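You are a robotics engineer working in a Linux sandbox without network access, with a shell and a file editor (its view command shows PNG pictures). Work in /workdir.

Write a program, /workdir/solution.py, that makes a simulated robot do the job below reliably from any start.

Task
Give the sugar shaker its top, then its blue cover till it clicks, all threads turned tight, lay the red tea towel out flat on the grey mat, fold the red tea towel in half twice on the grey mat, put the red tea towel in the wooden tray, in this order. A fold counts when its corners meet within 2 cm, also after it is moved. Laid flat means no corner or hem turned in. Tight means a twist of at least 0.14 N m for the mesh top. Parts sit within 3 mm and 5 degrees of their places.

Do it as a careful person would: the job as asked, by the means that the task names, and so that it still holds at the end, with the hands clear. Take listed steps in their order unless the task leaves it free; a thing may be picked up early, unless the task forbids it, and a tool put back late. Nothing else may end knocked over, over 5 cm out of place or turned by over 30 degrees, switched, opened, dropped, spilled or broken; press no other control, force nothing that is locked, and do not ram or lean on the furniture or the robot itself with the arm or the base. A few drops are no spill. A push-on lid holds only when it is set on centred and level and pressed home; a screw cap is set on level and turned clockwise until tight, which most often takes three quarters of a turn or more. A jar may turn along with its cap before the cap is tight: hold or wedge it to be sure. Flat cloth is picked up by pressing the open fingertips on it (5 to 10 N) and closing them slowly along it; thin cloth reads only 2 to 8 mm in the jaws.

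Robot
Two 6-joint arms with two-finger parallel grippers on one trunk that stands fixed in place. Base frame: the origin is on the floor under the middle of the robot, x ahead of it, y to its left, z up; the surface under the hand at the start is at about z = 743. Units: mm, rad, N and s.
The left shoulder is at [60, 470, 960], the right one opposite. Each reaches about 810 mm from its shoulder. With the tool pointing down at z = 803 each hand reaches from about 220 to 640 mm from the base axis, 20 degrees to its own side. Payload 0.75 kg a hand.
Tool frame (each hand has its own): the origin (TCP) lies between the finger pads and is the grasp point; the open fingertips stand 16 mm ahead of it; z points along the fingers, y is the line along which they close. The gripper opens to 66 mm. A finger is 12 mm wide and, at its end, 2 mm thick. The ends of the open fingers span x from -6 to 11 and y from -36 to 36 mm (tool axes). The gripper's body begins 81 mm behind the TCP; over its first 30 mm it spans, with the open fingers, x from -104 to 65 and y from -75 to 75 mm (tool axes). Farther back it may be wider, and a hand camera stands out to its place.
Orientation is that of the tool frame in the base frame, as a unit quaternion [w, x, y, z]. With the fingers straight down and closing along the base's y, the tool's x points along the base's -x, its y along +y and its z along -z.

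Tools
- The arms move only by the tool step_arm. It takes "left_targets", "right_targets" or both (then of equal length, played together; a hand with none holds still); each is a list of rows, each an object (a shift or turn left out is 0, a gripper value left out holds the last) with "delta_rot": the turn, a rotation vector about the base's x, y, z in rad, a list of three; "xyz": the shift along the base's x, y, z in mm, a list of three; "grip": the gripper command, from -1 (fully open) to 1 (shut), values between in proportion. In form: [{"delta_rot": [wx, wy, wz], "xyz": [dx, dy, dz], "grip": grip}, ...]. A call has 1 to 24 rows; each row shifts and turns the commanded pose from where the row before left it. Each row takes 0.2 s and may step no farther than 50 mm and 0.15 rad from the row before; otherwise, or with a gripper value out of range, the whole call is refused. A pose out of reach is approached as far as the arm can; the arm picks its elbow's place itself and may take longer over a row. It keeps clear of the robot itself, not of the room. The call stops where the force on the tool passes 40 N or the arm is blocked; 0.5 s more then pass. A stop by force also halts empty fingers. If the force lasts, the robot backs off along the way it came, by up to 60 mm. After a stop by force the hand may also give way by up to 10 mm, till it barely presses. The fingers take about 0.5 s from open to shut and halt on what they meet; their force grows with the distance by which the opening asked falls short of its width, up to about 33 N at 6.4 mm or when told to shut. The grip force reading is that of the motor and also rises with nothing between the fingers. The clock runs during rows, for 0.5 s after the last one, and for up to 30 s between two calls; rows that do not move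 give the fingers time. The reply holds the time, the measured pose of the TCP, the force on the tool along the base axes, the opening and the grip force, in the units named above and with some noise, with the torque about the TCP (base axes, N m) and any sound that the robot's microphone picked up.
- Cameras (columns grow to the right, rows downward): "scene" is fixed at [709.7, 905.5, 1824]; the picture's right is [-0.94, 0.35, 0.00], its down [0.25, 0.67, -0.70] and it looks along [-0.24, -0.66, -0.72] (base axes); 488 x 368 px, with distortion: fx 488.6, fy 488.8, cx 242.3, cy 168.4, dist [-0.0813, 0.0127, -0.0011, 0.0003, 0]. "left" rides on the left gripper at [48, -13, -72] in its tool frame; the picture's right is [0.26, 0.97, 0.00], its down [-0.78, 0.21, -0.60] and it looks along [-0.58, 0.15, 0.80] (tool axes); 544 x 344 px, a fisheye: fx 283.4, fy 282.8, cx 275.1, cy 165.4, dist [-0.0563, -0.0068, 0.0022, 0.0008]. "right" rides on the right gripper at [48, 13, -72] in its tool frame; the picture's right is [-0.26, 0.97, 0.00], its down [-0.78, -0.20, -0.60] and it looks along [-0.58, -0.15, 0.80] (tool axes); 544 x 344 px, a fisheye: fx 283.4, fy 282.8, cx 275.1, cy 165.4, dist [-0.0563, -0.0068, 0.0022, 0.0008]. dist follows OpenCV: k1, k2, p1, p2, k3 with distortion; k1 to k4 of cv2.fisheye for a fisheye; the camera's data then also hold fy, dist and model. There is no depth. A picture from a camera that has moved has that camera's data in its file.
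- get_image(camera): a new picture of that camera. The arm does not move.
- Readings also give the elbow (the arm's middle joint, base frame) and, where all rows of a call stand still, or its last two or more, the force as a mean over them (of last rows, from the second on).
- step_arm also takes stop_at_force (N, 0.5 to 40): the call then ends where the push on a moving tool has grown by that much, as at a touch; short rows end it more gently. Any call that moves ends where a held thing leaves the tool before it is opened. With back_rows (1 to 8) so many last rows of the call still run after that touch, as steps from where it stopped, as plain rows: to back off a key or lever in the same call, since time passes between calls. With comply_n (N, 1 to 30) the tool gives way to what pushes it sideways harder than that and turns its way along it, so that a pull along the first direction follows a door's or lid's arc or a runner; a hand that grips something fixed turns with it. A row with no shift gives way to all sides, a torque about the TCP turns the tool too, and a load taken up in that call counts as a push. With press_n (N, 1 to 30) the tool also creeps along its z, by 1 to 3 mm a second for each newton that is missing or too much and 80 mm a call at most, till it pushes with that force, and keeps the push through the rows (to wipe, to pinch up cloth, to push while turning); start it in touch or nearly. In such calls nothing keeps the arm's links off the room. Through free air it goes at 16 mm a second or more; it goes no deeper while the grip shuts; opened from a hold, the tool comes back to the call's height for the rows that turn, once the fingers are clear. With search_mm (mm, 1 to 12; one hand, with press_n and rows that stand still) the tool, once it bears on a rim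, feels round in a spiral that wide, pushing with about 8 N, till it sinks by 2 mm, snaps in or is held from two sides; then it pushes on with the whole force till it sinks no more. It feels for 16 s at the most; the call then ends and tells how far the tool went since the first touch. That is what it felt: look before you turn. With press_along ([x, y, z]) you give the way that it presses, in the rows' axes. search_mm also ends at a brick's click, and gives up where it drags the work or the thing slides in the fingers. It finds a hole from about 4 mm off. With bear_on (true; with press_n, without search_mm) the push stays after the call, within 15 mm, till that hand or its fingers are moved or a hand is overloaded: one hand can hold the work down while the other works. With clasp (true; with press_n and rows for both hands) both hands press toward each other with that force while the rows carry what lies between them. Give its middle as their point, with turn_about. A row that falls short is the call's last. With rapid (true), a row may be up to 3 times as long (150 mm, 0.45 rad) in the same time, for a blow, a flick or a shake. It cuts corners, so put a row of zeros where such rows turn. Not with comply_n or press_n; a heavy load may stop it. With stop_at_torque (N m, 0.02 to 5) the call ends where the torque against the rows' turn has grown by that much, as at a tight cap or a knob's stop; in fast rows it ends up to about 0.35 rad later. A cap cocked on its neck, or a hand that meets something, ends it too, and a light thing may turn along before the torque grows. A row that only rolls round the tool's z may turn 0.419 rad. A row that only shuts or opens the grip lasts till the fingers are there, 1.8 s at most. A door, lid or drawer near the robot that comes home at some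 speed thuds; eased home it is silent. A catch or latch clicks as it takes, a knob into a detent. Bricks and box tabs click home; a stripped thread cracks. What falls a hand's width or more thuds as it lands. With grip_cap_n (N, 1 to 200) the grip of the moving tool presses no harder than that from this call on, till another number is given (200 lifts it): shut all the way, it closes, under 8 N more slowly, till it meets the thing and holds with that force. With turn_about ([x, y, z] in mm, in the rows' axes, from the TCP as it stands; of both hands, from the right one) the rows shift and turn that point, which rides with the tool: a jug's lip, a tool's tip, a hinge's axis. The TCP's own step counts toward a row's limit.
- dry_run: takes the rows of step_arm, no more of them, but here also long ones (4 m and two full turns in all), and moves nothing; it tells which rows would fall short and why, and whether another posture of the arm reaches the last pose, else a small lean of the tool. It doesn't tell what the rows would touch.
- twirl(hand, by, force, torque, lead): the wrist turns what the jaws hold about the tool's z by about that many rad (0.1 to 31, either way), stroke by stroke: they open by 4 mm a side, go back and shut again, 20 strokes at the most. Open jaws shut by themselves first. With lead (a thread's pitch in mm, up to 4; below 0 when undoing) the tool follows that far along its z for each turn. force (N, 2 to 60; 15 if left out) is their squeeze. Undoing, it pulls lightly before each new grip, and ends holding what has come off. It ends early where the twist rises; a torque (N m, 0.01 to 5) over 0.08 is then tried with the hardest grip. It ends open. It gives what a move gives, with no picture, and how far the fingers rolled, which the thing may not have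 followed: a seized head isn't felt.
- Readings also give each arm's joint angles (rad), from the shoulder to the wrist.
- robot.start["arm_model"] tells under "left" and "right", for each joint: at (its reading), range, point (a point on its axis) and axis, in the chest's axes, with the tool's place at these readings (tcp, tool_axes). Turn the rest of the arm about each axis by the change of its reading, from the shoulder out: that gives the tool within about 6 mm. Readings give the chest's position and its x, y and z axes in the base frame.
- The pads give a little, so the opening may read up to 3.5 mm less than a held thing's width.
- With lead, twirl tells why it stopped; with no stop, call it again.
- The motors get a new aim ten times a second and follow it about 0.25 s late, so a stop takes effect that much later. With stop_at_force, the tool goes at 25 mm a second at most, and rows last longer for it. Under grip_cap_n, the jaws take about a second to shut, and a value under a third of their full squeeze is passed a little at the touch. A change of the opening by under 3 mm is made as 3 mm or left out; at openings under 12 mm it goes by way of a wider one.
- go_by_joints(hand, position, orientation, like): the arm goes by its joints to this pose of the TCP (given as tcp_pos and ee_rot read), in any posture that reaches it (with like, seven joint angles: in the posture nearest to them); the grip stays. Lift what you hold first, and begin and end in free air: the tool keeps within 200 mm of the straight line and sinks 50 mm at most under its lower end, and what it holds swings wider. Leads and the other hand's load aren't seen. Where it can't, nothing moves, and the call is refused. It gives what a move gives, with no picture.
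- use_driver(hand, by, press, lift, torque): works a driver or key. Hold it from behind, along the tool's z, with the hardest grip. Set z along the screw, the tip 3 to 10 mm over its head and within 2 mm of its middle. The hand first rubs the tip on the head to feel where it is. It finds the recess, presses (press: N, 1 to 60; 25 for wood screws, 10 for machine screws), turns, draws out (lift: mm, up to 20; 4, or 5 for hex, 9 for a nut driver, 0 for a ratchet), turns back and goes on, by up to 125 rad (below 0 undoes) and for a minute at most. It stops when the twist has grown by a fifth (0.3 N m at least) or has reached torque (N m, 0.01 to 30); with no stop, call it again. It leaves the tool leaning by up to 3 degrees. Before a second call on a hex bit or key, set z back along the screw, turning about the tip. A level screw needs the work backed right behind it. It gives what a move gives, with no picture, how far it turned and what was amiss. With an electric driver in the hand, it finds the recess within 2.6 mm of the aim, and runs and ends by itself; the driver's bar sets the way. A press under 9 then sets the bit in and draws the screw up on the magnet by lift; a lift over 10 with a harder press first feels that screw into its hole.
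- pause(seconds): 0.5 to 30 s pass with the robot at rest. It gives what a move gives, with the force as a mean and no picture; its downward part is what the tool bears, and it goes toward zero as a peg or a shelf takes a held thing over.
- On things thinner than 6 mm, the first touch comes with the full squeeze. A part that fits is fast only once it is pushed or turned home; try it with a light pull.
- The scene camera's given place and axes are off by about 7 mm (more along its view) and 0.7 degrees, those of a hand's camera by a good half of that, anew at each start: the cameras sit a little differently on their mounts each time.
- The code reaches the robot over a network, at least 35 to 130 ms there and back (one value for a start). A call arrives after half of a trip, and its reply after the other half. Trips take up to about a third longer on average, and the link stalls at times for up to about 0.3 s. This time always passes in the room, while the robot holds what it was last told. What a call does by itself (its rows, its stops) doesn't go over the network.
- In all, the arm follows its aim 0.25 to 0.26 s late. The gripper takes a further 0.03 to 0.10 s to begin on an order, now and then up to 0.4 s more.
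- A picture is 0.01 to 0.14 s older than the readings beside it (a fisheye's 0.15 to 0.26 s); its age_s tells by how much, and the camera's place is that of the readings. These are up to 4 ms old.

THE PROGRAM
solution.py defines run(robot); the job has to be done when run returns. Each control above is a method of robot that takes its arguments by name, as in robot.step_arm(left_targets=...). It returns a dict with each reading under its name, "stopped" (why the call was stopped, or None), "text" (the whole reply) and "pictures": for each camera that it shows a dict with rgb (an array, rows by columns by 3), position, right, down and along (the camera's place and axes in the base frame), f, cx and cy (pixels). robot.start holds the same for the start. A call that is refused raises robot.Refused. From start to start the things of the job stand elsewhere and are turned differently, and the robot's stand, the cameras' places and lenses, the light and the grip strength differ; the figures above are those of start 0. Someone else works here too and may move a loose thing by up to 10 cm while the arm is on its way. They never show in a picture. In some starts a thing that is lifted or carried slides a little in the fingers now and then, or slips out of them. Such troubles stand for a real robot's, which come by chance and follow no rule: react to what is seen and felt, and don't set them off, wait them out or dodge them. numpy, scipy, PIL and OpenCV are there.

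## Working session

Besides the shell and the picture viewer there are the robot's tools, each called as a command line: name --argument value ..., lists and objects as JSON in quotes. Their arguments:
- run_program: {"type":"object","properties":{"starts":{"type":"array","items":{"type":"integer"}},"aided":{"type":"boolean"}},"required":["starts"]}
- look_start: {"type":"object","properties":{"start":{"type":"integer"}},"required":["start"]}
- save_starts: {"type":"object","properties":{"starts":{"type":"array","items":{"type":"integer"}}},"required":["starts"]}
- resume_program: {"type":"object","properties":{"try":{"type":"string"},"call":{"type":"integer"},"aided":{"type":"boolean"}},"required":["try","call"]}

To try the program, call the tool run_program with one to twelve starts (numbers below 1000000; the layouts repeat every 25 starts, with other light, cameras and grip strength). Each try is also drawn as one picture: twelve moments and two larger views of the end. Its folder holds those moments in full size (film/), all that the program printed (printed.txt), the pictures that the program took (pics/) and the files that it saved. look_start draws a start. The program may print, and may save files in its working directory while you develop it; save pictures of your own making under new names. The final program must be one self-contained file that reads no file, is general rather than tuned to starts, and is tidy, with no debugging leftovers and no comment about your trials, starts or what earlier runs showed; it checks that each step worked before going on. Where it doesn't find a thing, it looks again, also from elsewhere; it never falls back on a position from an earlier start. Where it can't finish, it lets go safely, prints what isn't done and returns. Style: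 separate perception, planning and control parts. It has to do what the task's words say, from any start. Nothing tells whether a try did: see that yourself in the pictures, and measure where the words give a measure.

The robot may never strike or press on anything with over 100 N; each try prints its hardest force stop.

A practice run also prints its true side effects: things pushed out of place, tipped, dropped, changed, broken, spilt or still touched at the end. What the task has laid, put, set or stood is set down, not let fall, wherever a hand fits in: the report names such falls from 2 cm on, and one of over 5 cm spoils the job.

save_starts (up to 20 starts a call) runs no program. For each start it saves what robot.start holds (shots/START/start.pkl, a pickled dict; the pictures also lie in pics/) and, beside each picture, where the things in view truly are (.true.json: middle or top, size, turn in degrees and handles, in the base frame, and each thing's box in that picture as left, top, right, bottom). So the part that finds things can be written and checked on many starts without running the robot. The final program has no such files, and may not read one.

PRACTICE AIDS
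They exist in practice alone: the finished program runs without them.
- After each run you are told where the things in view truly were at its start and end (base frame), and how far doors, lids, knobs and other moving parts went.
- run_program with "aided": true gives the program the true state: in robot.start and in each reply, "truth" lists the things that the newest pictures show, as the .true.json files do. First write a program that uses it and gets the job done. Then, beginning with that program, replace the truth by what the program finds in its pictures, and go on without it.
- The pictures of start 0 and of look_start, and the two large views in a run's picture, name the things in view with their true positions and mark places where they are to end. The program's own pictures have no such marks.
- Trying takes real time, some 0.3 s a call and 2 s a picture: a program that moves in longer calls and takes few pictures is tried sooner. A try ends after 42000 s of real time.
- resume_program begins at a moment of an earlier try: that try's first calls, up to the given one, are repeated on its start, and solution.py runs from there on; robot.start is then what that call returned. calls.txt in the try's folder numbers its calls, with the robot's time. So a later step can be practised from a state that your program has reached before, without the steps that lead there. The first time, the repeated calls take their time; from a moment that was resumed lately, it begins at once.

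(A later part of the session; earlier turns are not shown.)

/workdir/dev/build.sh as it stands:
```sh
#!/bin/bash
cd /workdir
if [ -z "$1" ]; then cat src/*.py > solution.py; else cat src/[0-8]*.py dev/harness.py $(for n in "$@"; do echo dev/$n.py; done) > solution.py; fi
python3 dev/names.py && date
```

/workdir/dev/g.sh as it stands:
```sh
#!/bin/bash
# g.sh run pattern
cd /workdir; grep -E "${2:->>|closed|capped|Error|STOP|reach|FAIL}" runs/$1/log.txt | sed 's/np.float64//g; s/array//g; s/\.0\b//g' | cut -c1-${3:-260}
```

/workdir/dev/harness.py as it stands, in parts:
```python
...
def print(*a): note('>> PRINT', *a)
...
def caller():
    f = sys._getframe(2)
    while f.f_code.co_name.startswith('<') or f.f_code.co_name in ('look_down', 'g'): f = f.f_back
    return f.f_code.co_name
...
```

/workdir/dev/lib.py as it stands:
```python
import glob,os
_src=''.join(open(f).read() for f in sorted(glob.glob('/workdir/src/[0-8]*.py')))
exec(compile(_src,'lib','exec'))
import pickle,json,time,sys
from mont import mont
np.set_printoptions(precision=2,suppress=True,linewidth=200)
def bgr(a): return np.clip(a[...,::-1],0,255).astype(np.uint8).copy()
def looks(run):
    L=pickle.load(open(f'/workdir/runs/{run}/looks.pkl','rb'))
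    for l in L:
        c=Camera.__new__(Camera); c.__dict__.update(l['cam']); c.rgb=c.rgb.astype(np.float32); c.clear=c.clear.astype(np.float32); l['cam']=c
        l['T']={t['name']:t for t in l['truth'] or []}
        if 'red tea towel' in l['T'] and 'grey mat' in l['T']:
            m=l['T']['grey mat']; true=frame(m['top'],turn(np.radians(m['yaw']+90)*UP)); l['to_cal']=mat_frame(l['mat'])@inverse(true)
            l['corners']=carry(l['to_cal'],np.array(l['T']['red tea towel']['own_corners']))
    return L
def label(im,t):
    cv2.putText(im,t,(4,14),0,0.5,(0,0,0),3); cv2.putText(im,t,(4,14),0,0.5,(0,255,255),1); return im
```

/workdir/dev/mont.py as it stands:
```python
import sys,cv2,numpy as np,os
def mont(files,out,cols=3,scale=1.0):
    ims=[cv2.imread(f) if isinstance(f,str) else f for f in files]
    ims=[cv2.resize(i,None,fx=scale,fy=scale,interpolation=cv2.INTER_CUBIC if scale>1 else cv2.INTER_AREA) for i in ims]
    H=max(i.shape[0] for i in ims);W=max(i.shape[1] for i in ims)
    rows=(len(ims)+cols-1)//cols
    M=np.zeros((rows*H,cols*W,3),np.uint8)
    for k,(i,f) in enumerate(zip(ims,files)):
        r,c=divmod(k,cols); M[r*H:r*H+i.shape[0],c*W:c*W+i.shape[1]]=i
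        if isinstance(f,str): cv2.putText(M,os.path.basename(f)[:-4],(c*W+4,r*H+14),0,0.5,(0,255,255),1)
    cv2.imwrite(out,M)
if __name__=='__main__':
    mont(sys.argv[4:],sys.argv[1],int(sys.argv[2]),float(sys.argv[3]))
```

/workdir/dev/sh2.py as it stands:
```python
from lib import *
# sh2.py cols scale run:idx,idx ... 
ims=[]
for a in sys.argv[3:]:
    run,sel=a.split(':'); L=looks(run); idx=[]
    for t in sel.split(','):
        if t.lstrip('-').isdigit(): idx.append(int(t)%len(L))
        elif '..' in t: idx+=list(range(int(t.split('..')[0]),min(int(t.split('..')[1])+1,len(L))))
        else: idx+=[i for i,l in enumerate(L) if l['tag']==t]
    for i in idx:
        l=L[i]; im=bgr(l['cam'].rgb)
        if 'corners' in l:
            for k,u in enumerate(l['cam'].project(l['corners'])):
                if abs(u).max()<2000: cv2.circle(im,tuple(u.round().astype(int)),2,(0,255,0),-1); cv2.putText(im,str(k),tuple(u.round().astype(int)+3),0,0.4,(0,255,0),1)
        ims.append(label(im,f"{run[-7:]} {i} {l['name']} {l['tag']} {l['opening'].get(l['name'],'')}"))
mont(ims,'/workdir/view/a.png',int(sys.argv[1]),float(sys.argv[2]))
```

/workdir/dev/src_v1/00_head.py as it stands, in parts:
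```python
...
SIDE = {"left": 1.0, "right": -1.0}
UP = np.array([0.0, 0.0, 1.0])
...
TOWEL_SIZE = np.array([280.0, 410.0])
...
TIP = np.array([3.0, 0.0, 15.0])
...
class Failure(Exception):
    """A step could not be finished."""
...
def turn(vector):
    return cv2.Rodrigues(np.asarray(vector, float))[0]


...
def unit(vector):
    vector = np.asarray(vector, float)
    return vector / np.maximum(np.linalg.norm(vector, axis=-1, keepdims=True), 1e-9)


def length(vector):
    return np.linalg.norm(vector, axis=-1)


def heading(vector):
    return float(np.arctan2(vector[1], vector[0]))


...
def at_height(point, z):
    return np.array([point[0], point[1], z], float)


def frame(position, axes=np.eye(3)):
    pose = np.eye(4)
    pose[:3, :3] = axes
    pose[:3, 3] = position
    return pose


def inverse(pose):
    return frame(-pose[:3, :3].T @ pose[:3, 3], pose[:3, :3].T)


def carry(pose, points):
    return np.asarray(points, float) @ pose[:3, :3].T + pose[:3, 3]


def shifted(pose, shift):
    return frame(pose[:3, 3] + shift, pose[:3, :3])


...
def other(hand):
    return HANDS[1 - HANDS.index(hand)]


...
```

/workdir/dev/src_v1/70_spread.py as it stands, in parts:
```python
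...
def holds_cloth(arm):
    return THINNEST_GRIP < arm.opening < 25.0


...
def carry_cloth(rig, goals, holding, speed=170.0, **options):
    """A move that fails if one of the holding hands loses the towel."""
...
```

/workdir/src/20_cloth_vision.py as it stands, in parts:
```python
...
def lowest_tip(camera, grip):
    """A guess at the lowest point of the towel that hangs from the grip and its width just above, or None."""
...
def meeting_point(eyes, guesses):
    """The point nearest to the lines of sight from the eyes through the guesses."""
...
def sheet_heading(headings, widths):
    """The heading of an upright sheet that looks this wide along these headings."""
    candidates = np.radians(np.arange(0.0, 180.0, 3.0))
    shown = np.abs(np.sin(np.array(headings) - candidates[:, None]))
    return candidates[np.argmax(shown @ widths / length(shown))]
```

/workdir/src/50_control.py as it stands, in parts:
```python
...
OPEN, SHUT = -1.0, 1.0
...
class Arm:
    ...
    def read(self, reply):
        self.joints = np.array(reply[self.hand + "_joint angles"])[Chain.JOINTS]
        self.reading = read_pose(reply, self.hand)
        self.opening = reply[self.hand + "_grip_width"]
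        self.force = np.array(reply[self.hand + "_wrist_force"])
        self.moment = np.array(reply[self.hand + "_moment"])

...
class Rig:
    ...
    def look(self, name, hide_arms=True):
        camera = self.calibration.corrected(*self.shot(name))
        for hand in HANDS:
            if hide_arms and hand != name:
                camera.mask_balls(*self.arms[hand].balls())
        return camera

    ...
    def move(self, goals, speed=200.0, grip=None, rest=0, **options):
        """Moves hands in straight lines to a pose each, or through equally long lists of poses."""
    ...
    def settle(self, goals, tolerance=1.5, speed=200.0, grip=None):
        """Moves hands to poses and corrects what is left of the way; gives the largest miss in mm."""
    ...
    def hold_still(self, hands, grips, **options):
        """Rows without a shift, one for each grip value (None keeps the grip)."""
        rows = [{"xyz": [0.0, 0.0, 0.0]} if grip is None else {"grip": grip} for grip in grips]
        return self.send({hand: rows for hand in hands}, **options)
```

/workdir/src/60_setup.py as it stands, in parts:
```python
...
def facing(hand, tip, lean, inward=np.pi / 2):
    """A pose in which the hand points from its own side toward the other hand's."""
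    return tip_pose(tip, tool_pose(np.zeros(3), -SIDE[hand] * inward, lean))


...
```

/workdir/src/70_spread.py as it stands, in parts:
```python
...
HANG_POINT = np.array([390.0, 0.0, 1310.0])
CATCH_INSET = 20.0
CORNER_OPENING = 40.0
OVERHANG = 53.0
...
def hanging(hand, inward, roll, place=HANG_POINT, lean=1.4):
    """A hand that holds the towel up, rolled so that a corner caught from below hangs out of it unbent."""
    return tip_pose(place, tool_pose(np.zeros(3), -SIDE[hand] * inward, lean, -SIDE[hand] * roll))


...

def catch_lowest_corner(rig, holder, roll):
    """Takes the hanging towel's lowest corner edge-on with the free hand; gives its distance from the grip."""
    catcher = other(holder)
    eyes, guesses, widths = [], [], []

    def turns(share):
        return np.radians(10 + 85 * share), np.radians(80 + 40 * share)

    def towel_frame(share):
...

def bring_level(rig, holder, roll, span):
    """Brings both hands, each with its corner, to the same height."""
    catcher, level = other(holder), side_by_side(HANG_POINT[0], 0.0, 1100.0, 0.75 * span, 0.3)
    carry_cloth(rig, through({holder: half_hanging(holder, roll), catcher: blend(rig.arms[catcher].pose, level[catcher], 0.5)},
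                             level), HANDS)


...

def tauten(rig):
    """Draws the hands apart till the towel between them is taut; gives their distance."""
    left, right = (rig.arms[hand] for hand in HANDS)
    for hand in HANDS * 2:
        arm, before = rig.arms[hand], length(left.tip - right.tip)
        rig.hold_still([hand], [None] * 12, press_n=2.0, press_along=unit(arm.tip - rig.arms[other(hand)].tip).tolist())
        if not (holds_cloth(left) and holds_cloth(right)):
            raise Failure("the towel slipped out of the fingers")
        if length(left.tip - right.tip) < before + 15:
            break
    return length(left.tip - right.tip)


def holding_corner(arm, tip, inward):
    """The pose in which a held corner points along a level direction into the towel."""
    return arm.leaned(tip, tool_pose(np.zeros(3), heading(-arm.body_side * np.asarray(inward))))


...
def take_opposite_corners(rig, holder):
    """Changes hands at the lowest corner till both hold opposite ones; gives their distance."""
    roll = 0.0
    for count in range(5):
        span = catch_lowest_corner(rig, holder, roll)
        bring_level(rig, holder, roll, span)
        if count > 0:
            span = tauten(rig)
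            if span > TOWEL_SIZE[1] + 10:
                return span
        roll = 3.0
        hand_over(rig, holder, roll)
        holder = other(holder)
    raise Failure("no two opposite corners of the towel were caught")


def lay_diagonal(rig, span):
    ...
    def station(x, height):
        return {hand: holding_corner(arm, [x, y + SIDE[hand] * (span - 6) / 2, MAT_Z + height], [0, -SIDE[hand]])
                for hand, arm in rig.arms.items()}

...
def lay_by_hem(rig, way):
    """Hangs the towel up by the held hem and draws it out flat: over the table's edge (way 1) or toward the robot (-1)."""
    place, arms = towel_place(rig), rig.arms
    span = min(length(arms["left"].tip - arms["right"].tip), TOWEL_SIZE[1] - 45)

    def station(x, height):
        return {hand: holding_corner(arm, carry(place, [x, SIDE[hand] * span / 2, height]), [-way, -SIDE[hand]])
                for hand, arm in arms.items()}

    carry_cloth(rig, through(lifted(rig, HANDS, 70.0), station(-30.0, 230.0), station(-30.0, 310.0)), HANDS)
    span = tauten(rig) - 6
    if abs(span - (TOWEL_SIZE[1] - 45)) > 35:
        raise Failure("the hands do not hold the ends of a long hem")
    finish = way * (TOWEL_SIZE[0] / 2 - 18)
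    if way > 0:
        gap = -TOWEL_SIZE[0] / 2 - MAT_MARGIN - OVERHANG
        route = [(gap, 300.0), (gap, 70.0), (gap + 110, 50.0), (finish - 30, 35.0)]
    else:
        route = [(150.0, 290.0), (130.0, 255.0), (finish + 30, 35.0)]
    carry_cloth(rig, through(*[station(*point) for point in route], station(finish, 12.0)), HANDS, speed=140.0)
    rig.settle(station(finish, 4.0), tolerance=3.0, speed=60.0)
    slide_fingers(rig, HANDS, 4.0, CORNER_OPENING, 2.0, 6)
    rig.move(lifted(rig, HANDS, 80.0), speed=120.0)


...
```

View /workdir/view/a.png

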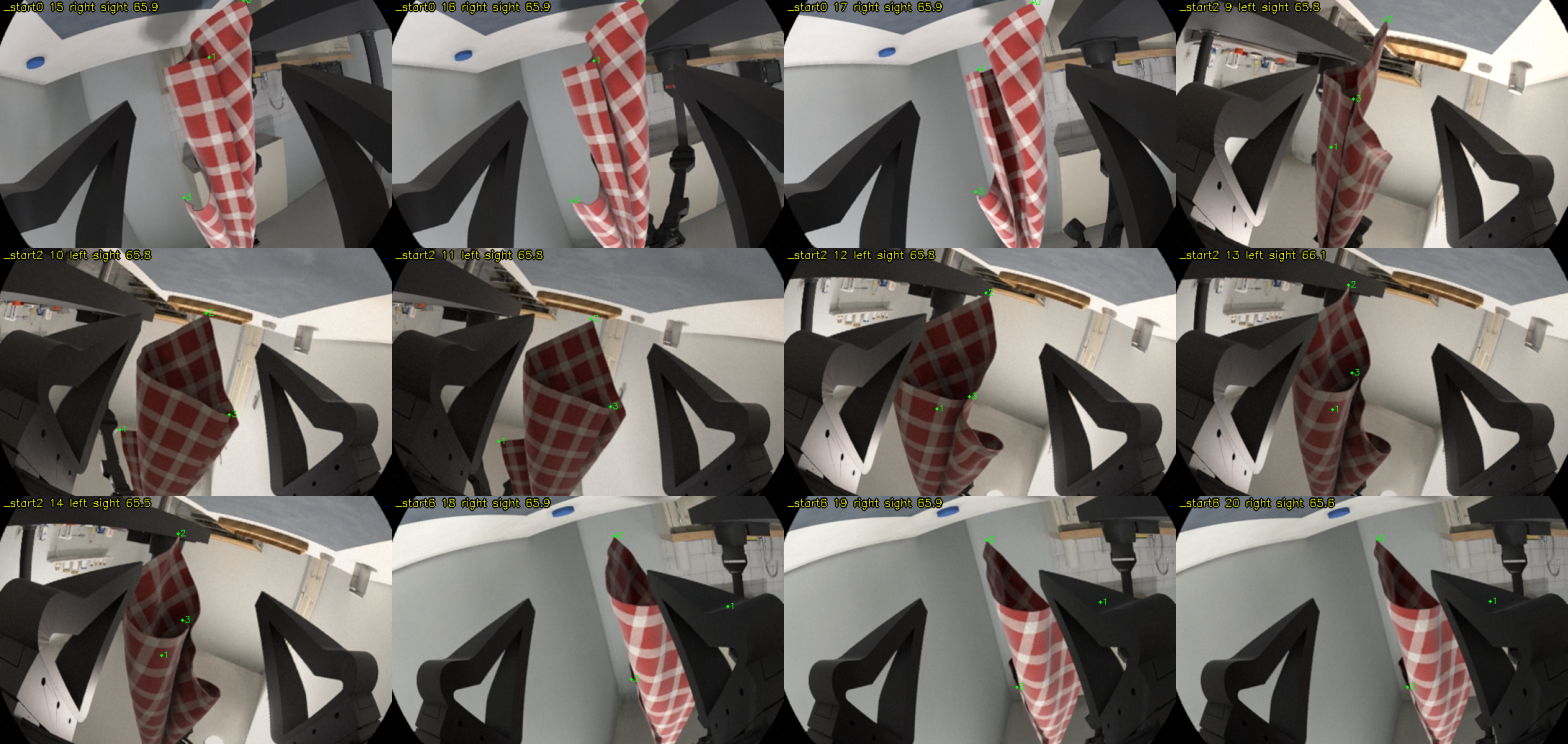

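```bash
cd /workdir/dev && cat > k6.py <<'EOF'
from lib import *
for run,idx in (('036_start2',range(9,15)),('036_start6',range(15,21)),('036_start1',range(9,13)),('036_start4',range(9,13))):
    L=looks(run); print(run)
    for i in idx:
        l=L[i]; h=l['name']; c=l['corners'][l['corners'][:,2].argmin()]; P=l['poses'][h]; H=l['poses'][other(h)]
        f=lowest_tip(l['cam'],at_height(c,1310))
        print(i,'true',c.round(),'in tool',carry(inverse(P),c).round(),'tip',carry(P,TIP).round(),'hold',carry(H,TIP).round(),'az %.0f'%np.degrees(heading(H[:3,2])),'caz %.0f'%np.degrees(heading(P[:3,2])),'seen',None if f is None else ((f[0]-c).round(),f[1]))
EOF
python3 k6.py; grep -A14 "look 12 " ../runs/036_start2/log.txt | grep -v look | cut -c1-200
```

```text
036_start2
9 true [405.  11. 832.] in tool [ 18.  10. 193.] tip [463. 152. 926.] hold [ 389.    1. 1312.] az 87 caz -116 seen (array([ 3., -1.,  4.]), np.float64(13.5))
10 true [419.   1. 820.] in tool [-38.  20. 167.] tip [425. 156. 852.] hold [ 394.    4. 1299.] az 52 caz -100 seen (array([ 1., -0.,  4.]), np.float64(46.5))
11 true [424. -12. 829.] in tool [-52.  15. 174.] tip [410. 155. 852.] hold [ 392.    2. 1307.] az 36 caz -90 seen (array([0., 0., 6.]), np.float64(55.5))
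12 true [394. -19. 828.] in tool [-10.   6. 155.] tip [452. 107. 853.] hold [ 393.   -1. 1310.] az 90 caz -118 seen (array([ 1., -1.,  4.]), np.float64(48.0))
13 true [357. -13. 826.] in tool [-11. -30. 166.] tip [454. 104. 853.] hold [ 390.    0. 1308.] az 91 caz -118 seen (array([0., 0., 6.]), np.float64(33.0))
14 true [356. -15. 830.] in tool [-12. -23. 172.] tip [449. 113. 856.] hold [ 390.   -0. 1312.] az 91 caz -118 seen (array([ 1., -1.,  6.]), np.float64(31.5))
036_start6
15 true [319.  38. 836.] in tool [-22.  45. 266.] tip [ 464. -154.  926.] hold [ 391.    1. 1309.] az -87 caz 116 seen (array([3., 2., 0.]), np.float64(72.0))
16 true [422. -51. 836.] in tool [-26. -50. 159.] tip [ 398. -199.  875.] hold [ 389.   -3. 1308.] az -53 caz 100 seen (array([0., 0., 2.]), np.float64(46.5))
17 true [454.  53. 850.] in tool [-96.   1. 250.] tip [ 428. -200.  870.] hold [ 388.    1. 1314.] az -19 caz 84 seen (array([-1.,  0.,  6.]), np.float64(19.5))
18 true [431.  69. 843.] in tool [-17.  32. 193.] tip [ 431. -111.  872.] hold [ 390.   -0. 1308.] az -10 caz 80 seen (array([0., 0., 4.]), np.float64(33.0))
19 true [442.  57. 845.] in tool [-14.   4. 181.] tip [ 417. -106.  872.] hold [ 390.   -0. 1310.] az -9 caz 80 seen (array([0., 0., 3.]), np.float64(24.0))
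20 true [440.  57. 841.] in tool [-12.   2. 180.] tip [ 415. -105.  870.] hold [ 389.   -1. 1306.] az -10 caz 80 seen (array([0., 0., 4.]), np.float64(21.0))
036_start1
9 true [344.  -9. 822.] in tool [  8. -33. 240.] tip [462. 154. 928.] hold [ 395.    3. 1302.] az 87 caz -116 seen (array([ 3., -1.,  2.]), np.float64(27.0))
10 true [340.  -3. 825.] in tool [-64. -26. 211.] tip [402. 194. 855.] hold [ 392.    4. 1303.] az 53 caz -100 seen (array([ 7., -2., 28.]), np.float64(21.0))
11 true [338.  17. 837.] in tool [-57. -41. 192.] tip [359. 205. 864.] hold [ 387.   -0. 1312.] az 19 caz -84 seen (array([1., 0., 4.]), np.float64(34.5))
12 true [342.  21. 836.] in tool [ -5. -16. 119.] tip [339. 124. 857.] hold [ 390.   -0. 1310.] az 10 caz -79 seen (array([1., 0., 3.]), np.float64(43.5))
036_start4
9 true [438.  40. 830.] in tool [ 38.  30. 157.] tip [462. 152. 925.] hold [ 393.    2. 1309.] az 86 caz -117 seen (array([0., 0., 3.]), np.float64(52.5))
10 true [459.   5. 826.] in tool [-53.  46. 128.] tip [436. 137. 828.] hold [ 391.    4. 1304.] az 53 caz -100 seen (array([-6., -0., 20.]), np.float64(22.5))
11 true [440. -45. 839.] in tool [-64. -13. 191.] tip [434. 143. 860.] hold [ 388.   -1. 1311.] az 19 caz -84 seen (array([0., 0., 4.]), np.float64(34.5))
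12 true [446. -29. 832.] in tool [  3.  -2. 125.] tip [452.  77. 861.] hold [ 391.    0. 1308.] az 35 caz -92 seen (array([-1., -0.,  6.]), np.float64(15.0))
[68 100s]    . step_arm  [7] 5.9s l p[419.8, 25.6, 864.4] F[-7.6, 6.1, 3.3] M[-0.06, 0.03, -0.2] w65.8 g0.1 
[69 101s]    . step_arm  [1] 3.8s l p[420.7, 25.0, 864.2] F[-5.8, 2.8, 2.0] M[-0.04, 0.03, -0.01] w0.0 g24.3 
[70 102s]    . step_arm  [1] 3.5s l p[420.7, 25.0, 864.2] F[-5.5, 4.1, 2.2] M[-0.01, 0.07, -0.03] w66.1 g0.0 
[71 104s]    . step_arm  [7, 7] 6.0s l p[467.8, 117.0, 865.1] F[-8.2, 3.1, 2.6] M[0.03, -0.06, 0.19] w66.1 g0.1 r p[396.6, -16.1, 1310.8] F[0.6, 0.9, 1.8] M[-0.01, -0.09, -0.17] w1.7 g31.1 
[73 106s]    . step_arm  [7] 6.7s l p[412.5, 34.1, 860.7] F[7.6, -4.3, -4.0] M[-0.06, 0.07, -0.16] w66.1 g0.1 
[74 107s]    . step_arm  [3] 3.7s l p[412.3, 32.4, 863.6] F[6.2, -3.4, -4.5] M[-0.07, 0.03, -0.17] w66.1 g0.1 
[75 108s]    . step_arm  [1] 4.7s l p[412.3, 32.4, 863.6] F[3.6, -2.8, -4.3] M[0.03, 0.02, -0.05] w0.0 g22.8 
[76 110s]    . step_arm  [1] 4.8s l p[412.3, 32.4, 863.6] F[3.7, -1.7, -4.1] M[0.0, -0.02, -0.02] w65.5 g0.0 
[77 112s]    . step_arm  [7, 7] 8.0s l p[462.7, 125.5, 867.7] F[-8.3, 1.8, 2.5] M[0.06, -0.05, 0.22] w65.5 g0.1 r p[395.8, -16.5, 1315.3] F[-1.4, -2.1, -3.8] M[0.0, 0.03, 0.06] w1.7 g31.0 
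[79 114s]    . step_arm  [7] 6.7s l p[407.4, 36.7, 864.4] F[7.9, -4.3, -3.6] M[-0.08, 0.06, -0.18] w65.5 g0.1 
[80 115s]    . step_arm  [1] 3.0s l p[407.1, 36.7, 864.1] F[4.1, -0.7, -3.6] M[0.02, 0.0, -0.02] w0.0 g24.2 
[81 116s]    . step_arm  [1] 3.8s l p[407.1, 36.7, 864.1] F[3.3, -1.6, -4.0] M[-0.02, -0.02, -0.04] w65.8 g0.0 
```

```bash
cd /workdir && python3 - <<'EOF'
p='src/70_spread.py'
s=open(p).read()
a=s.index('def catch_lowest_corner'); b=s.index('def bring_level')
s=s[:a]+'''def catch_lowest_corner(rig, holder, roll, drop):
    """Takes the hanging towel's lowest corner edge-on with the free hand; gives its distance from the grip."""
    catcher = other(holder)

    def turns(share):
        return np.radians(10 + 85 * share), np.radians(80 + 40 * share)

    def towel_frame(share):
        return frame(HANG_POINT, turn(-SIDE[holder] * turns(share)[0] * UP))

    def catching(share, tip, setback, aside=0.0):
        pose = facing(catcher, carry(towel_frame(share), tip) + CATCH_INSET * UP, 1.3, turns(share)[1])
        return shifted(pose, aside * pose[:3, 1] - setback * unit(at_height(pose[:3, 2], 0)))

    def sightings(tip, stations):
        """Looks from stations (share of the turn, setback, step aside); gives the tip and the sheet's heading."""
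        eyes, guesses, widths = [], [], []
        for share, setback, aside in stations:
            for _ in range(3):
                carry_cloth(rig, {holder: hanging(holder, turns(share)[0], roll * (2 + share) / 3),
                                  catcher: catching(share, tip, setback, aside)}, [holder], rest=6)
                camera, to_towel = rig.look(catcher, hide_arms=False), inverse(towel_frame(share))
                found = lowest_tip(camera, at_height(carry(towel_frame(share), tip), HANG_POINT[2]))
                if found is not None:
                    eyes.append(carry(to_towel, camera.position))
                    guesses.append(carry(to_towel, found[0]))
                    widths.append(found[1] / length(found[0] - camera.position))
                    tip = meeting_point(eyes, guesses)
                    break
                if tip[2] < 30 - LONGEST_DROP:
                    break
                tip = at_height(tip, max(tip[2] - 70, -LONGEST_DROP))
            tip = at_height(np.clip(tip, -130, 130), np.clip(tip[2], -LONGEST_DROP - 15, -180))
        if len(eyes) < 2:
            raise Failure("the hanging towel's lowest corner was not seen")
        return tip, sheet_heading([heading(tip - eye) for eye in eyes], np.array(widths) * length(tip - np.array(eyes)))

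    rig.hold_still([catcher], [OPEN])
    tip, sheet = sightings(-drop * UP, [(share, 170.0, 0.0) for share in (0.9, 0.5, 0.1)])
    share = min(np.linspace(0, 1, 21), key=lambda share: abs(np.sin(SIDE[holder] * sum(turns(share)) - sheet)))
    for _ in range(3):
        carry_cloth(rig, {holder: hanging(holder, turns(share)[0], roll * (2 + share) / 3),
                          catcher: catching(share, tip, 130.0, 45.0)}, [holder], rest=4)
        tip = sightings(tip, [(share, 130.0, 45.0), (share, 110.0, -45.0)])[0]
        rig.settle({catcher: [catching(share, tip, 70.0), catching(share, tip, -18.0)]}, tolerance=4.0, speed=120.0)
        rig.hold_still([catcher], [SHUT])
        if holds_cloth(rig.arms[catcher]):
            rig.arms[catcher].body_side = -1.0
            return length(tip)
        rig.hold_still([catcher], [OPEN])
        rig.move({catcher: catching(share, tip, 110.0)})
    raise Failure("the hanging towel's lowest corner was missed")


'''+s[b:]
a=s.index('def tauten'); b=s.index('def holding_corner')
s=s[:a]+s[b:]
s=s.replace('''    roll = 0.0
    for count in range(5):
        span = catch_lowest_corner(rig, holder, roll)
        bring_level(rig, holder, roll, span)
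        if count > 0:
            span = tauten(rig)
            if span > TOWEL_SIZE[1] + 10:
                return span
        roll = 3.0
''','''    roll, span = 0.0, 350.0
    for count in range(5):
        span = catch_lowest_corner(rig, holder, roll, LONGEST_DROP if count else span)
        bring_level(rig, holder, roll, span)
        if count > 0 and span > TOWEL_SIZE[1] + 30:
            return min(span, LONGEST_DROP) - CATCH_INSET
        roll = 3.0
''')
s=s.replace("CATCH_INSET = 20.0\n","LONGEST_DROP = 475.0\nCATCH_INSET = 20.0\nHEM_SPAN = 368.0\n")
s=s.replace('''    span = min(length(arms["left"].tip - arms["right"].tip), TOWEL_SIZE[1] - 45)
''','')
s=s.replace('''    span = tauten(rig) - 6
    if abs(span - (TOWEL_SIZE[1] - 45)) > 35:
        raise Failure("the hands do not hold the ends of a long hem")
''','')
s=s.replace("[x, SIDE[hand] * span / 2, height]","[x, SIDE[hand] * HEM_SPAN / 2, height]")
s=s.replace("(span - 6) / 2","(span - 4) / 2")
open(p,'w').write(s)
EOF
sed -i "/^hook('tauten'/d" dev/hooks.py; sed -i "s/('look_down', 'g')/('look_down', 'g')/" dev/harness.py; dev/build.sh hooks x5
```

```text
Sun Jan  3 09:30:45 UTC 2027
```

run_program --starts '[0,1,2,3,4,5,6,7]' --aided true

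```text
start 0: the program ran to its end; ended at 186 s after 118 calls; force stops 0; side effects: red towel is still touched; picture: runs/037_start0/film.png
truly, at the start (base frame, mm): shaker can middle [610.0, -385.0, 781.0], turned -101.0 degrees; mesh top middle [704.0, -457.0, 750.0], turned -82.0 degrees; blue cover middle [725.0, 241.0, 746.0], turned -55.0 degrees; red tea towel middle [428.0, 341.0, 762.0], its own corners [[390.0, 315.0, 742.0], [424.0, 227.0, 741.0], [496.0, 242.0, 770.0], [512.0, 443.0, 741.0]], 26% lying open; grey mat top [443.0, -60.0, 743.0], turned -90.0 degrees; linen tray top [399.0, -454.0, 745.0], turned -86.0 degrees; wooden tray middle [399.0, -454.0, 752.0], turned -86.0 degrees
truly, at the end (base frame, mm): shaker can middle [610.0, -385.0, 781.0], turned -101.0 degrees; mesh top middle [704.0, -457.0, 750.0], turned -82.0 degrees; blue cover middle [725.0, 241.0, 746.0], turned -55.0 degrees; red tea towel middle [341.0, 3.0, 747.0], its own corners [[280.0, -243.0, 775.0], [480.0, -74.0, 744.0], [285.0, 253.0, 742.0], [496.0, 82.0, 744.0]], 60% lying open; grey mat top [443.0, -60.0, 743.0], turned -90.0 degrees; linen tray top [399.0, -454.0, 745.0], turned -86.0 degrees; wooden tray middle [399.0, -454.0, 752.0], turned -86.0 degrees
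EXC Failure('the fingers closed beside the towel')

start 1: the program ran to its end; ended at 130 s after 84 calls; force stops 0; side effects: red towel is still touched; picture: runs/037_start1/film.png
truly, at the start (base frame, mm): shaker can middle [684.0, -273.0, 781.0], turned -67.0 degrees; mesh top middle [651.0, -395.0, 750.0], turned -125.0 degrees; blue cover middle [712.0, 243.0, 746.0], turned -71.0 degrees; red tea towel middle [428.0, 441.0, 762.0], its own corners [[390.0, 416.0, 742.0], [424.0, 328.0, 741.0], [496.0, 342.0, 770.0], [512.0, 543.0, 741.0]], 26% lying open; grey mat top [443.0, 40.0, 743.0], turned -90.0 degrees; linen tray top [411.0, -356.0, 745.0], turned -89.0 degrees; tea towel middle [68.0, 1048.0, 913.0], its own corners [[-46.0, 881.0, 911.0], [-41.0, 883.0, 913.0], [-43.0, 890.0, 914.0], [-42.0, 894.0, 916.0]], 26% lying open; wooden tray middle [411.0, -356.0, 752.0], turned -89.0 degrees
truly, at the end (base frame, mm): shaker can middle [684.0, -273.0, 781.0], turned -67.0 degrees; mesh top middle [651.0, -395.0, 750.0], turned -125.0 degrees; blue cover middle [712.0, 243.0, 746.0], turned -71.0 degrees; red tea towel middle [330.0, 54.0, 750.0], its own corners [[408.0, 194.0, 744.0], [325.0, 295.0, 743.0], [497.0, -72.0, 751.0], [277.0, -190.0, 763.0]], 58% lying open; grey mat top [443.0, 40.0, 743.0], turned -90.0 degrees; linen tray top [411.0, -356.0, 745.0], turned -89.0 degrees; wooden tray middle [411.0, -356.0, 752.0], turned -89.0 degrees
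EXC Failure('a corner of the towel is not where it was expected')

start 2: the program ran to its end; ended at 113 s after 74 calls; force stops 0; side effects: red towel is still touched; picture: runs/037_start2/film.png
truly, at the start (base frame, mm): shaker can middle [715.0, -313.0, 781.0], turned -80.0 degrees; mesh top middle [632.0, -450.0, 750.0], turned -73.0 degrees; blue cover middle [704.0, 202.0, 746.0], turned -128.0 degrees; red tea towel middle [428.0, 341.0, 762.0], its own corners [[390.0, 315.0, 742.0], [424.0, 227.0, 741.0], [496.0, 242.0, 770.0], [512.0, 443.0, 741.0]], 26% lying open; grey mat top [443.0, -60.0, 743.0], turned -90.0 degrees; linen tray top [414.0, -475.0, 745.0], turned -89.0 degrees; wooden tray middle [414.0, -475.0, 752.0], turned -89.0 degrees; tea towel middle [68.0, 948.0, 913.0], its own corners [[-46.0, 781.0, 911.0], [-41.0, 783.0, 913.0], [-42.0, 790.0, 914.0], [-42.0, 794.0, 916.0]], 26% lying open
truly, at the end (base frame, mm): shaker can middle [715.0, -313.0, 781.0], turned -80.0 degrees; mesh top middle [632.0, -450.0, 750.0], turned -73.0 degrees; blue cover middle [704.0, 202.0, 746.0], turned -128.0 degrees; red tea towel middle [397.0, -14.0, 1067.0], its own corners [[390.0, -4.0, 1333.0], [438.0, -44.0, 1072.0], [452.0, -21.0, 830.0], [412.0, 53.0, 927.0]], 10% lying open; grey mat top [443.0, -60.0, 743.0], turned -90.0 degrees; linen tray top [414.0, -475.0, 745.0], turned -89.0 degrees
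EXC Failure("the hanging towel's lowest corner was not seen")

start 3: the program ran to its end; ended at 183 s after 112 calls; force stops 0; side effects: none; picture: runs/037_start3/film.png
truly, at the start (base frame, mm): shaker can middle [628.0, -389.0, 781.0], turned -90.0 degrees; mesh top middle [660.0, -480.0, 750.0], turned -121.0 degrees; blue cover middle [703.0, 241.0, 746.0], turned -70.0 degrees; red tea towel middle [428.0, 341.0, 762.0], its own corners [[390.0, 315.0, 742.0], [424.0, 227.0, 741.0], [496.0, 242.0, 770.0], [512.0, 443.0, 741.0]], 26% lying open; grey mat top [443.0, -60.0, 743.0], turned -90.0 degrees; linen tray top [422.0, -446.0, 745.0], turned -89.0 degrees; tea towel middle [68.0, 948.0, 913.0], its own corners [[-46.0, 781.0, 911.0], [-41.0, 783.0, 913.0], [-42.0, 790.0, 914.0], [-42.0, 794.0, 916.0]], 26% lying open; wooden tray middle [422.0, -446.0, 752.0], turned -89.0 degrees
truly, at the end (base frame, mm): shaker can middle [628.0, -389.0, 781.0], turned -90.0 degrees; mesh top middle [660.0, -480.0, 750.0], turned -121.0 degrees; blue cover middle [703.0, 241.0, 746.0], turned -70.0 degrees; red tea towel middle [420.0, -34.0, 744.0], its own corners [[285.0, 167.0, 744.0], [560.0, 171.0, 748.0], [564.0, -236.0, 749.0], [286.0, -242.0, 753.0]], 98% lying open; grey mat top [443.0, -60.0, 743.0], turned -90.0 degrees; linen tray top [422.0, -446.0, 745.0], turned -89.0 degrees; wooden tray middle [422.0, -446.0, 752.0], turned -89.0 degrees

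start 4: the program ran to its end; ended at 154 s after 95 calls; force stops 0; side effects: red towel is still touched; picture: runs/037_start4/film.png
truly, at the start (base frame, mm): shaker can middle [657.0, -384.0, 781.0], turned -100.0 degrees; mesh top middle [618.0, -460.0, 750.0], turned -96.0 degrees; blue cover middle [580.0, 264.0, 746.0], turned -94.0 degrees; red tea towel middle [428.0, 341.0, 762.0], its own corners [[390.0, 315.0, 742.0], [424.0, 227.0, 741.0], [496.0, 242.0, 770.0], [512.0, 443.0, 741.0]], 26% lying open; grey mat top [443.0, -60.0, 743.0], turned -90.0 degrees; linen tray top [414.0, -473.0, 745.0], turned -92.0 degrees; wooden tray middle [414.0, -473.0, 752.0], turned -92.0 degrees
truly, at the end (base frame, mm): shaker can middle [657.0, -384.0, 781.0], turned -100.0 degrees; mesh top middle [618.0, -460.0, 750.0], turned -96.0 degrees; blue cover middle [580.0, 264.0, 746.0], turned -94.0 degrees; red tea towel middle [349.0, 3.0, 747.0], its own corners [[281.0, -238.0, 779.0], [475.0, -91.0, 745.0], [308.0, 258.0, 741.0], [512.0, 79.0, 744.0]], 60% lying open; grey mat top [443.0, -60.0, 743.0], turned -90.0 degrees; linen tray top [414.0, -473.0, 745.0], turned -92.0 degrees; wooden tray middle [414.0, -473.0, 752.0], turned -92.0 degrees
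EXC Failure('the fingers closed beside the towel')

start 5: the program ran to its end; ended at 190 s after 114 calls; force stops 0; side effects: none; picture: runs/037_start5/film.png
truly, at the start (base frame, mm): shaker can middle [658.0, -365.0, 781.0], turned -97.0 degrees; mesh top middle [626.0, -483.0, 750.0], turned -113.0 degrees; blue cover middle [661.0, 194.0, 746.0], turned -85.0 degrees; red tea towel middle [428.0, 341.0, 762.0], its own corners [[390.0, 316.0, 742.0], [424.0, 228.0, 741.0], [496.0, 242.0, 770.0], [512.0, 443.0, 741.0]], 26% lying open; grey mat top [443.0, -60.0, 743.0], turned -90.0 degrees; linen tray top [414.0, -457.0, 745.0], turned -94.0 degrees; tea towel middle [68.0, 948.0, 913.0], its own corners [[-46.0, 781.0, 911.0], [-41.0, 783.0, 913.0], [-42.0, 790.0, 914.0], [-42.0, 794.0, 916.0]], 26% lying open; wooden tray middle [414.0, -457.0, 752.0], turned -94.0 degrees
truly, at the end (base frame, mm): shaker can middle [658.0, -365.0, 781.0], turned -97.0 degrees; mesh top middle [626.0, -483.0, 750.0], turned -113.0 degrees; blue cover middle [661.0, 194.0, 746.0], turned -85.0 degrees; red tea towel middle [423.0, -43.0, 744.0], its own corners [[555.0, 166.0, 749.0], [280.0, 161.0, 744.0], [295.0, -218.0, 744.0], [569.0, -244.0, 746.0]], 95% lying open; grey mat top [443.0, -60.0, 743.0], turned -90.0 degrees; linen tray top [414.0, -457.0, 745.0], turned -94.0 degrees; wooden tray middle [414.0, -457.0, 752.0], turned -94.0 degrees

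start 6: the program ran to its end; ended at 106 s after 66 calls; force stops 0; side effects: red towel is still touched; picture: runs/037_start6/film.png
truly, at the start (base frame, mm): shaker can middle [650.0, -357.0, 781.0], turned -68.0 degrees; mesh top middle [637.0, -458.0, 750.0], turned -71.0 degrees; blue cover middle [563.0, 267.0, 746.0], turned -122.0 degrees; red tea towel middle [428.0, 341.0, 762.0], its own corners [[390.0, 315.0, 742.0], [424.0, 227.0, 741.0], [496.0, 242.0, 770.0], [512.0, 443.0, 741.0]], 26% lying open; grey mat top [443.0, -60.0, 743.0], turned -90.0 degrees; linen tray top [409.0, -456.0, 745.0], turned -93.0 degrees; wooden tray middle [409.0, -456.0, 752.0], turned -93.0 degrees
truly, at the end (base frame, mm): shaker can middle [650.0, -357.0, 781.0], turned -68.0 degrees; mesh top middle [637.0, -458.0, 750.0], turned -71.0 degrees; blue cover middle [563.0, 267.0, 746.0], turned -122.0 degrees; red tea towel middle [394.0, -4.0, 1210.0], its own corners [[386.0, 21.0, 987.0], [419.0, -52.0, 1098.0], [429.0, -5.0, 1320.0], [451.0, -8.0, 1166.0]], 7% lying open; grey mat top [443.0, -60.0, 743.0], turned -90.0 degrees
EXC Failure("the hanging towel's lowest corner was not seen")

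start 7: the program ran to its end; ended at 130 s after 84 calls; force stops 0; side effects: red towel is still touched; picture: runs/037_start7/film.png
truly, at the start (base frame, mm): shaker can middle [717.0, -346.0, 781.0], turned -123.0 degrees; mesh top middle [654.0, -431.0, 750.0], turned -84.0 degrees; blue cover middle [570.0, 299.0, 746.0], turned -76.0 degrees; red tea towel middle [428.0, 341.0, 762.0], its own corners [[390.0, 315.0, 742.0], [424.0, 227.0, 741.0], [496.0, 242.0, 770.0], [512.0, 443.0, 741.0]], 26% lying open; grey mat top [443.0, -60.0, 743.0], turned -90.0 degrees; linen tray top [402.0, -469.0, 745.0], turned -86.0 degrees; wooden tray middle [402.0, -469.0, 752.0], turned -86.0 degrees
truly, at the end (base frame, mm): shaker can middle [717.0, -346.0, 781.0], turned -123.0 degrees; mesh top middle [654.0, -431.0, 750.0], turned -84.0 degrees; blue cover middle [570.0, 299.0, 746.0], turned -76.0 degrees; red tea towel middle [336.0, 0.0, 756.0], its own corners [[438.0, 111.0, 744.0], [294.0, 242.0, 746.0], [499.0, -108.0, 746.0], [280.0, -238.0, 782.0]], 52% lying open; grey mat top [443.0, -60.0, 743.0], turned -90.0 degrees; linen tray top [402.0, -469.0, 745.0], turned -86.0 degrees; wooden tray middle [402.0, -469.0, 752.0], turned -86.0 degrees
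EXC Failure('a corner of the towel is not where it was expected')
```

```bash
cd /workdir && for s in 0 1 3 4 5 7; do echo s$s; dev/g.sh 037_start$s ">>" 200 | cut -d' ' -f4- | grep -v "^catch_l.* span [23]"; done; cd dev; python3 sh2.py 4 0.72 037_start0:take_corner 037_start4:take_corner 037_start3:take_corner 037_start5:take_corner 037_start2:-4,-3,-2,-1 037_start6:-4,-3,-2,-1
```

```text
s0
< pinch aim [([444, 351, 745])] lean [0] l:w3.5 tip[446 348 744] c0@83
< catch_lowest_corner span 333 l:w3.1 tip[ 389    0 1311] c2@84 r:w1.6 tip[402  28 998] c0@25
< catch_lowest_corner span 475 l:w2 tip[439   2 856] c2@30 r:w1.6 tip[ 391   -1 1312] c0@21
diagonal [[279, -243, 775], [480, -73, 744], [278, 250, 774], [490, 87, 744]] top 791 open 0.59 l:w2 tip[279 225 762] c2@28 r:w1.6 tip[ 279 -226  760] c0@22
< upper_flap right [486.3  84. ] [-1.  -0.2] 8
< pinch FAILED the fingers closed beside the towel
s1
< pinch aim [([397, 394, 745])] lean [0] l:w5.2 tip[400 394 749] c0@29
< catch_lowest_corner span 284 l:w4.8 tip[ 389    0 1309] c1@52 r:w2 tip[ 401  -22 1049] c3@20
< catch_lowest_corner span 465 l:w1.6 tip[448  18 867] c1@65 r:w2 tip[ 390    0 1308] c3@16
diagonal [[406, 201, 744], [321, 300, 743], [500, -63, 751], [282, -185, 763]] top 790 open 0.58 l:w1.6 tip[280 268 761] c1@55 r:w1.6 tip[ 282 -172  761] c3@13
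< upper_flap FAILED a corner of the towel is not where it was expected
s3
< pinch aim [([407, 284, 745])] lean [0] l:w3.3 tip[410 284 751] c0@37
< catch_lowest_corner span 310 l:w3 tip[ 390    0 1309] c1@104 r:w1.8 tip[ 404    5 1019] c3@30
< catch_lowest_corner span 466 l:w1.8 tip[338  14 865] c1@30 r:w1.8 tip[ 389    0 1309] c3@21
diagonal [[492, 98, 744], [274, 246, 765], [422, -118, 744], [276, -240, 775]] top 787 open 0.51 l:w1.8 tip[278 221 760] c1@26 r:w1.8 tip[ 278 -221  762] c3@22
< upper_flap left [ 425.  -110.2] [-0.9  0.5] 7
< pinch aim [([413, -95, 745])] lean [0] l:w1.8 tip[278 221 760] c1@26 r:w2.7 tip[415 -92 745] c2@31
SURVEY 117103 [([560, 168], 5), ([562, -234], 3), ([285, 166], 5), ([285, -238], 6)] TRUE [[284, 166, 744], [559, 170, 748], [563, -236, 749], [285, -242, 753]] [275, 407, 278, 409] 753 
s4
< pinch aim [([441, 352, 745])] lean [0] l:w3.7 tip[444 349 743] c0@76
< catch_lowest_corner span 317 l:w4 tip[ 389   -1 1306] c2@84 r:w1.3 tip[ 333   44 1015] c0@25
< catch_lowest_corner span 487 l:w2 tip[387 -40 841] c2@23 r:w1.3 tip[ 390    0 1308] c0@23
diagonal [[277, -238, 779], [472, -88, 745], [273, 245, 761], [496, 92, 744]] top 792 open 0.58 l:w2 tip[273 223 760] c2@22 r:w1.3 tip[ 278 -224  761] c0@23
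< upper_flap right [496.2  89.7] [-1.  -0.3] 9
< pinch FAILED the fingers closed beside the towel
s5
< pinch aim [([401, 287, 745])] lean [0] l:w4 tip[404 288 748] c0@28
< catch_lowest_corner span 285 l:w3.5 tip[ 390    0 1309] c1@71 r:w1.8 tip[ 412    6 1047] c3@29
< catch_lowest_corner span 477 l:w1.5 tip[355 -19 853] c1@31 r:w1.8 tip[ 391    0 1306] c3@26
diagonal [[487, 96, 754], [274, 242, 784], [411, -25, 747], [275, -241, 781]] top 796 open 0.48 l:w1.3 tip[276 226 760] c1@28 r:w1.8 tip[ 278 -224  763] c3@24
< upper_flap right [485.2  91.5] [-1.  -0.2] 13
< pinch aim [([466,  86, 745])] lean [0] l:w1.8 tip[467  86 745] c0@27 r:w1.8 tip[ 277 -225  763] c3@24
SURVEY 114365 [([551, 166], 7), ([565, -243], 3), ([277, 159], 2), ([293, -235], 2)] TRUE [[551, 166, 749], [276, 161, 744], [291, -217, 744], [565, -243, 746]] [275, 379, 275, 410] 761 
s7
< pinch aim [([406, 290, 745])] lean [0] l:w3.3 tip[408 289 748] c0@30
< catch_lowest_corner span 278 l:w3.3 tip[ 389    0 1312] c1@64 r:w1.5 tip[ 416   27 1054] c3@30
< catch_lowest_corner span 460 l:w1.8 tip[371  22 870] c1@36 r:w1.5 tip[ 391    0 1310] c3@29
diagonal [[439, 113, 744], [295, 244, 746], [502, -104, 746], [283, -236, 782]] top 801 open 0.52 l:w1.8 tip[283 217 763] c1@34 r:w1.5 tip[ 282 -218  761] c3@27
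< upper_flap FAILED a corner of the towel is not where it was expected
```

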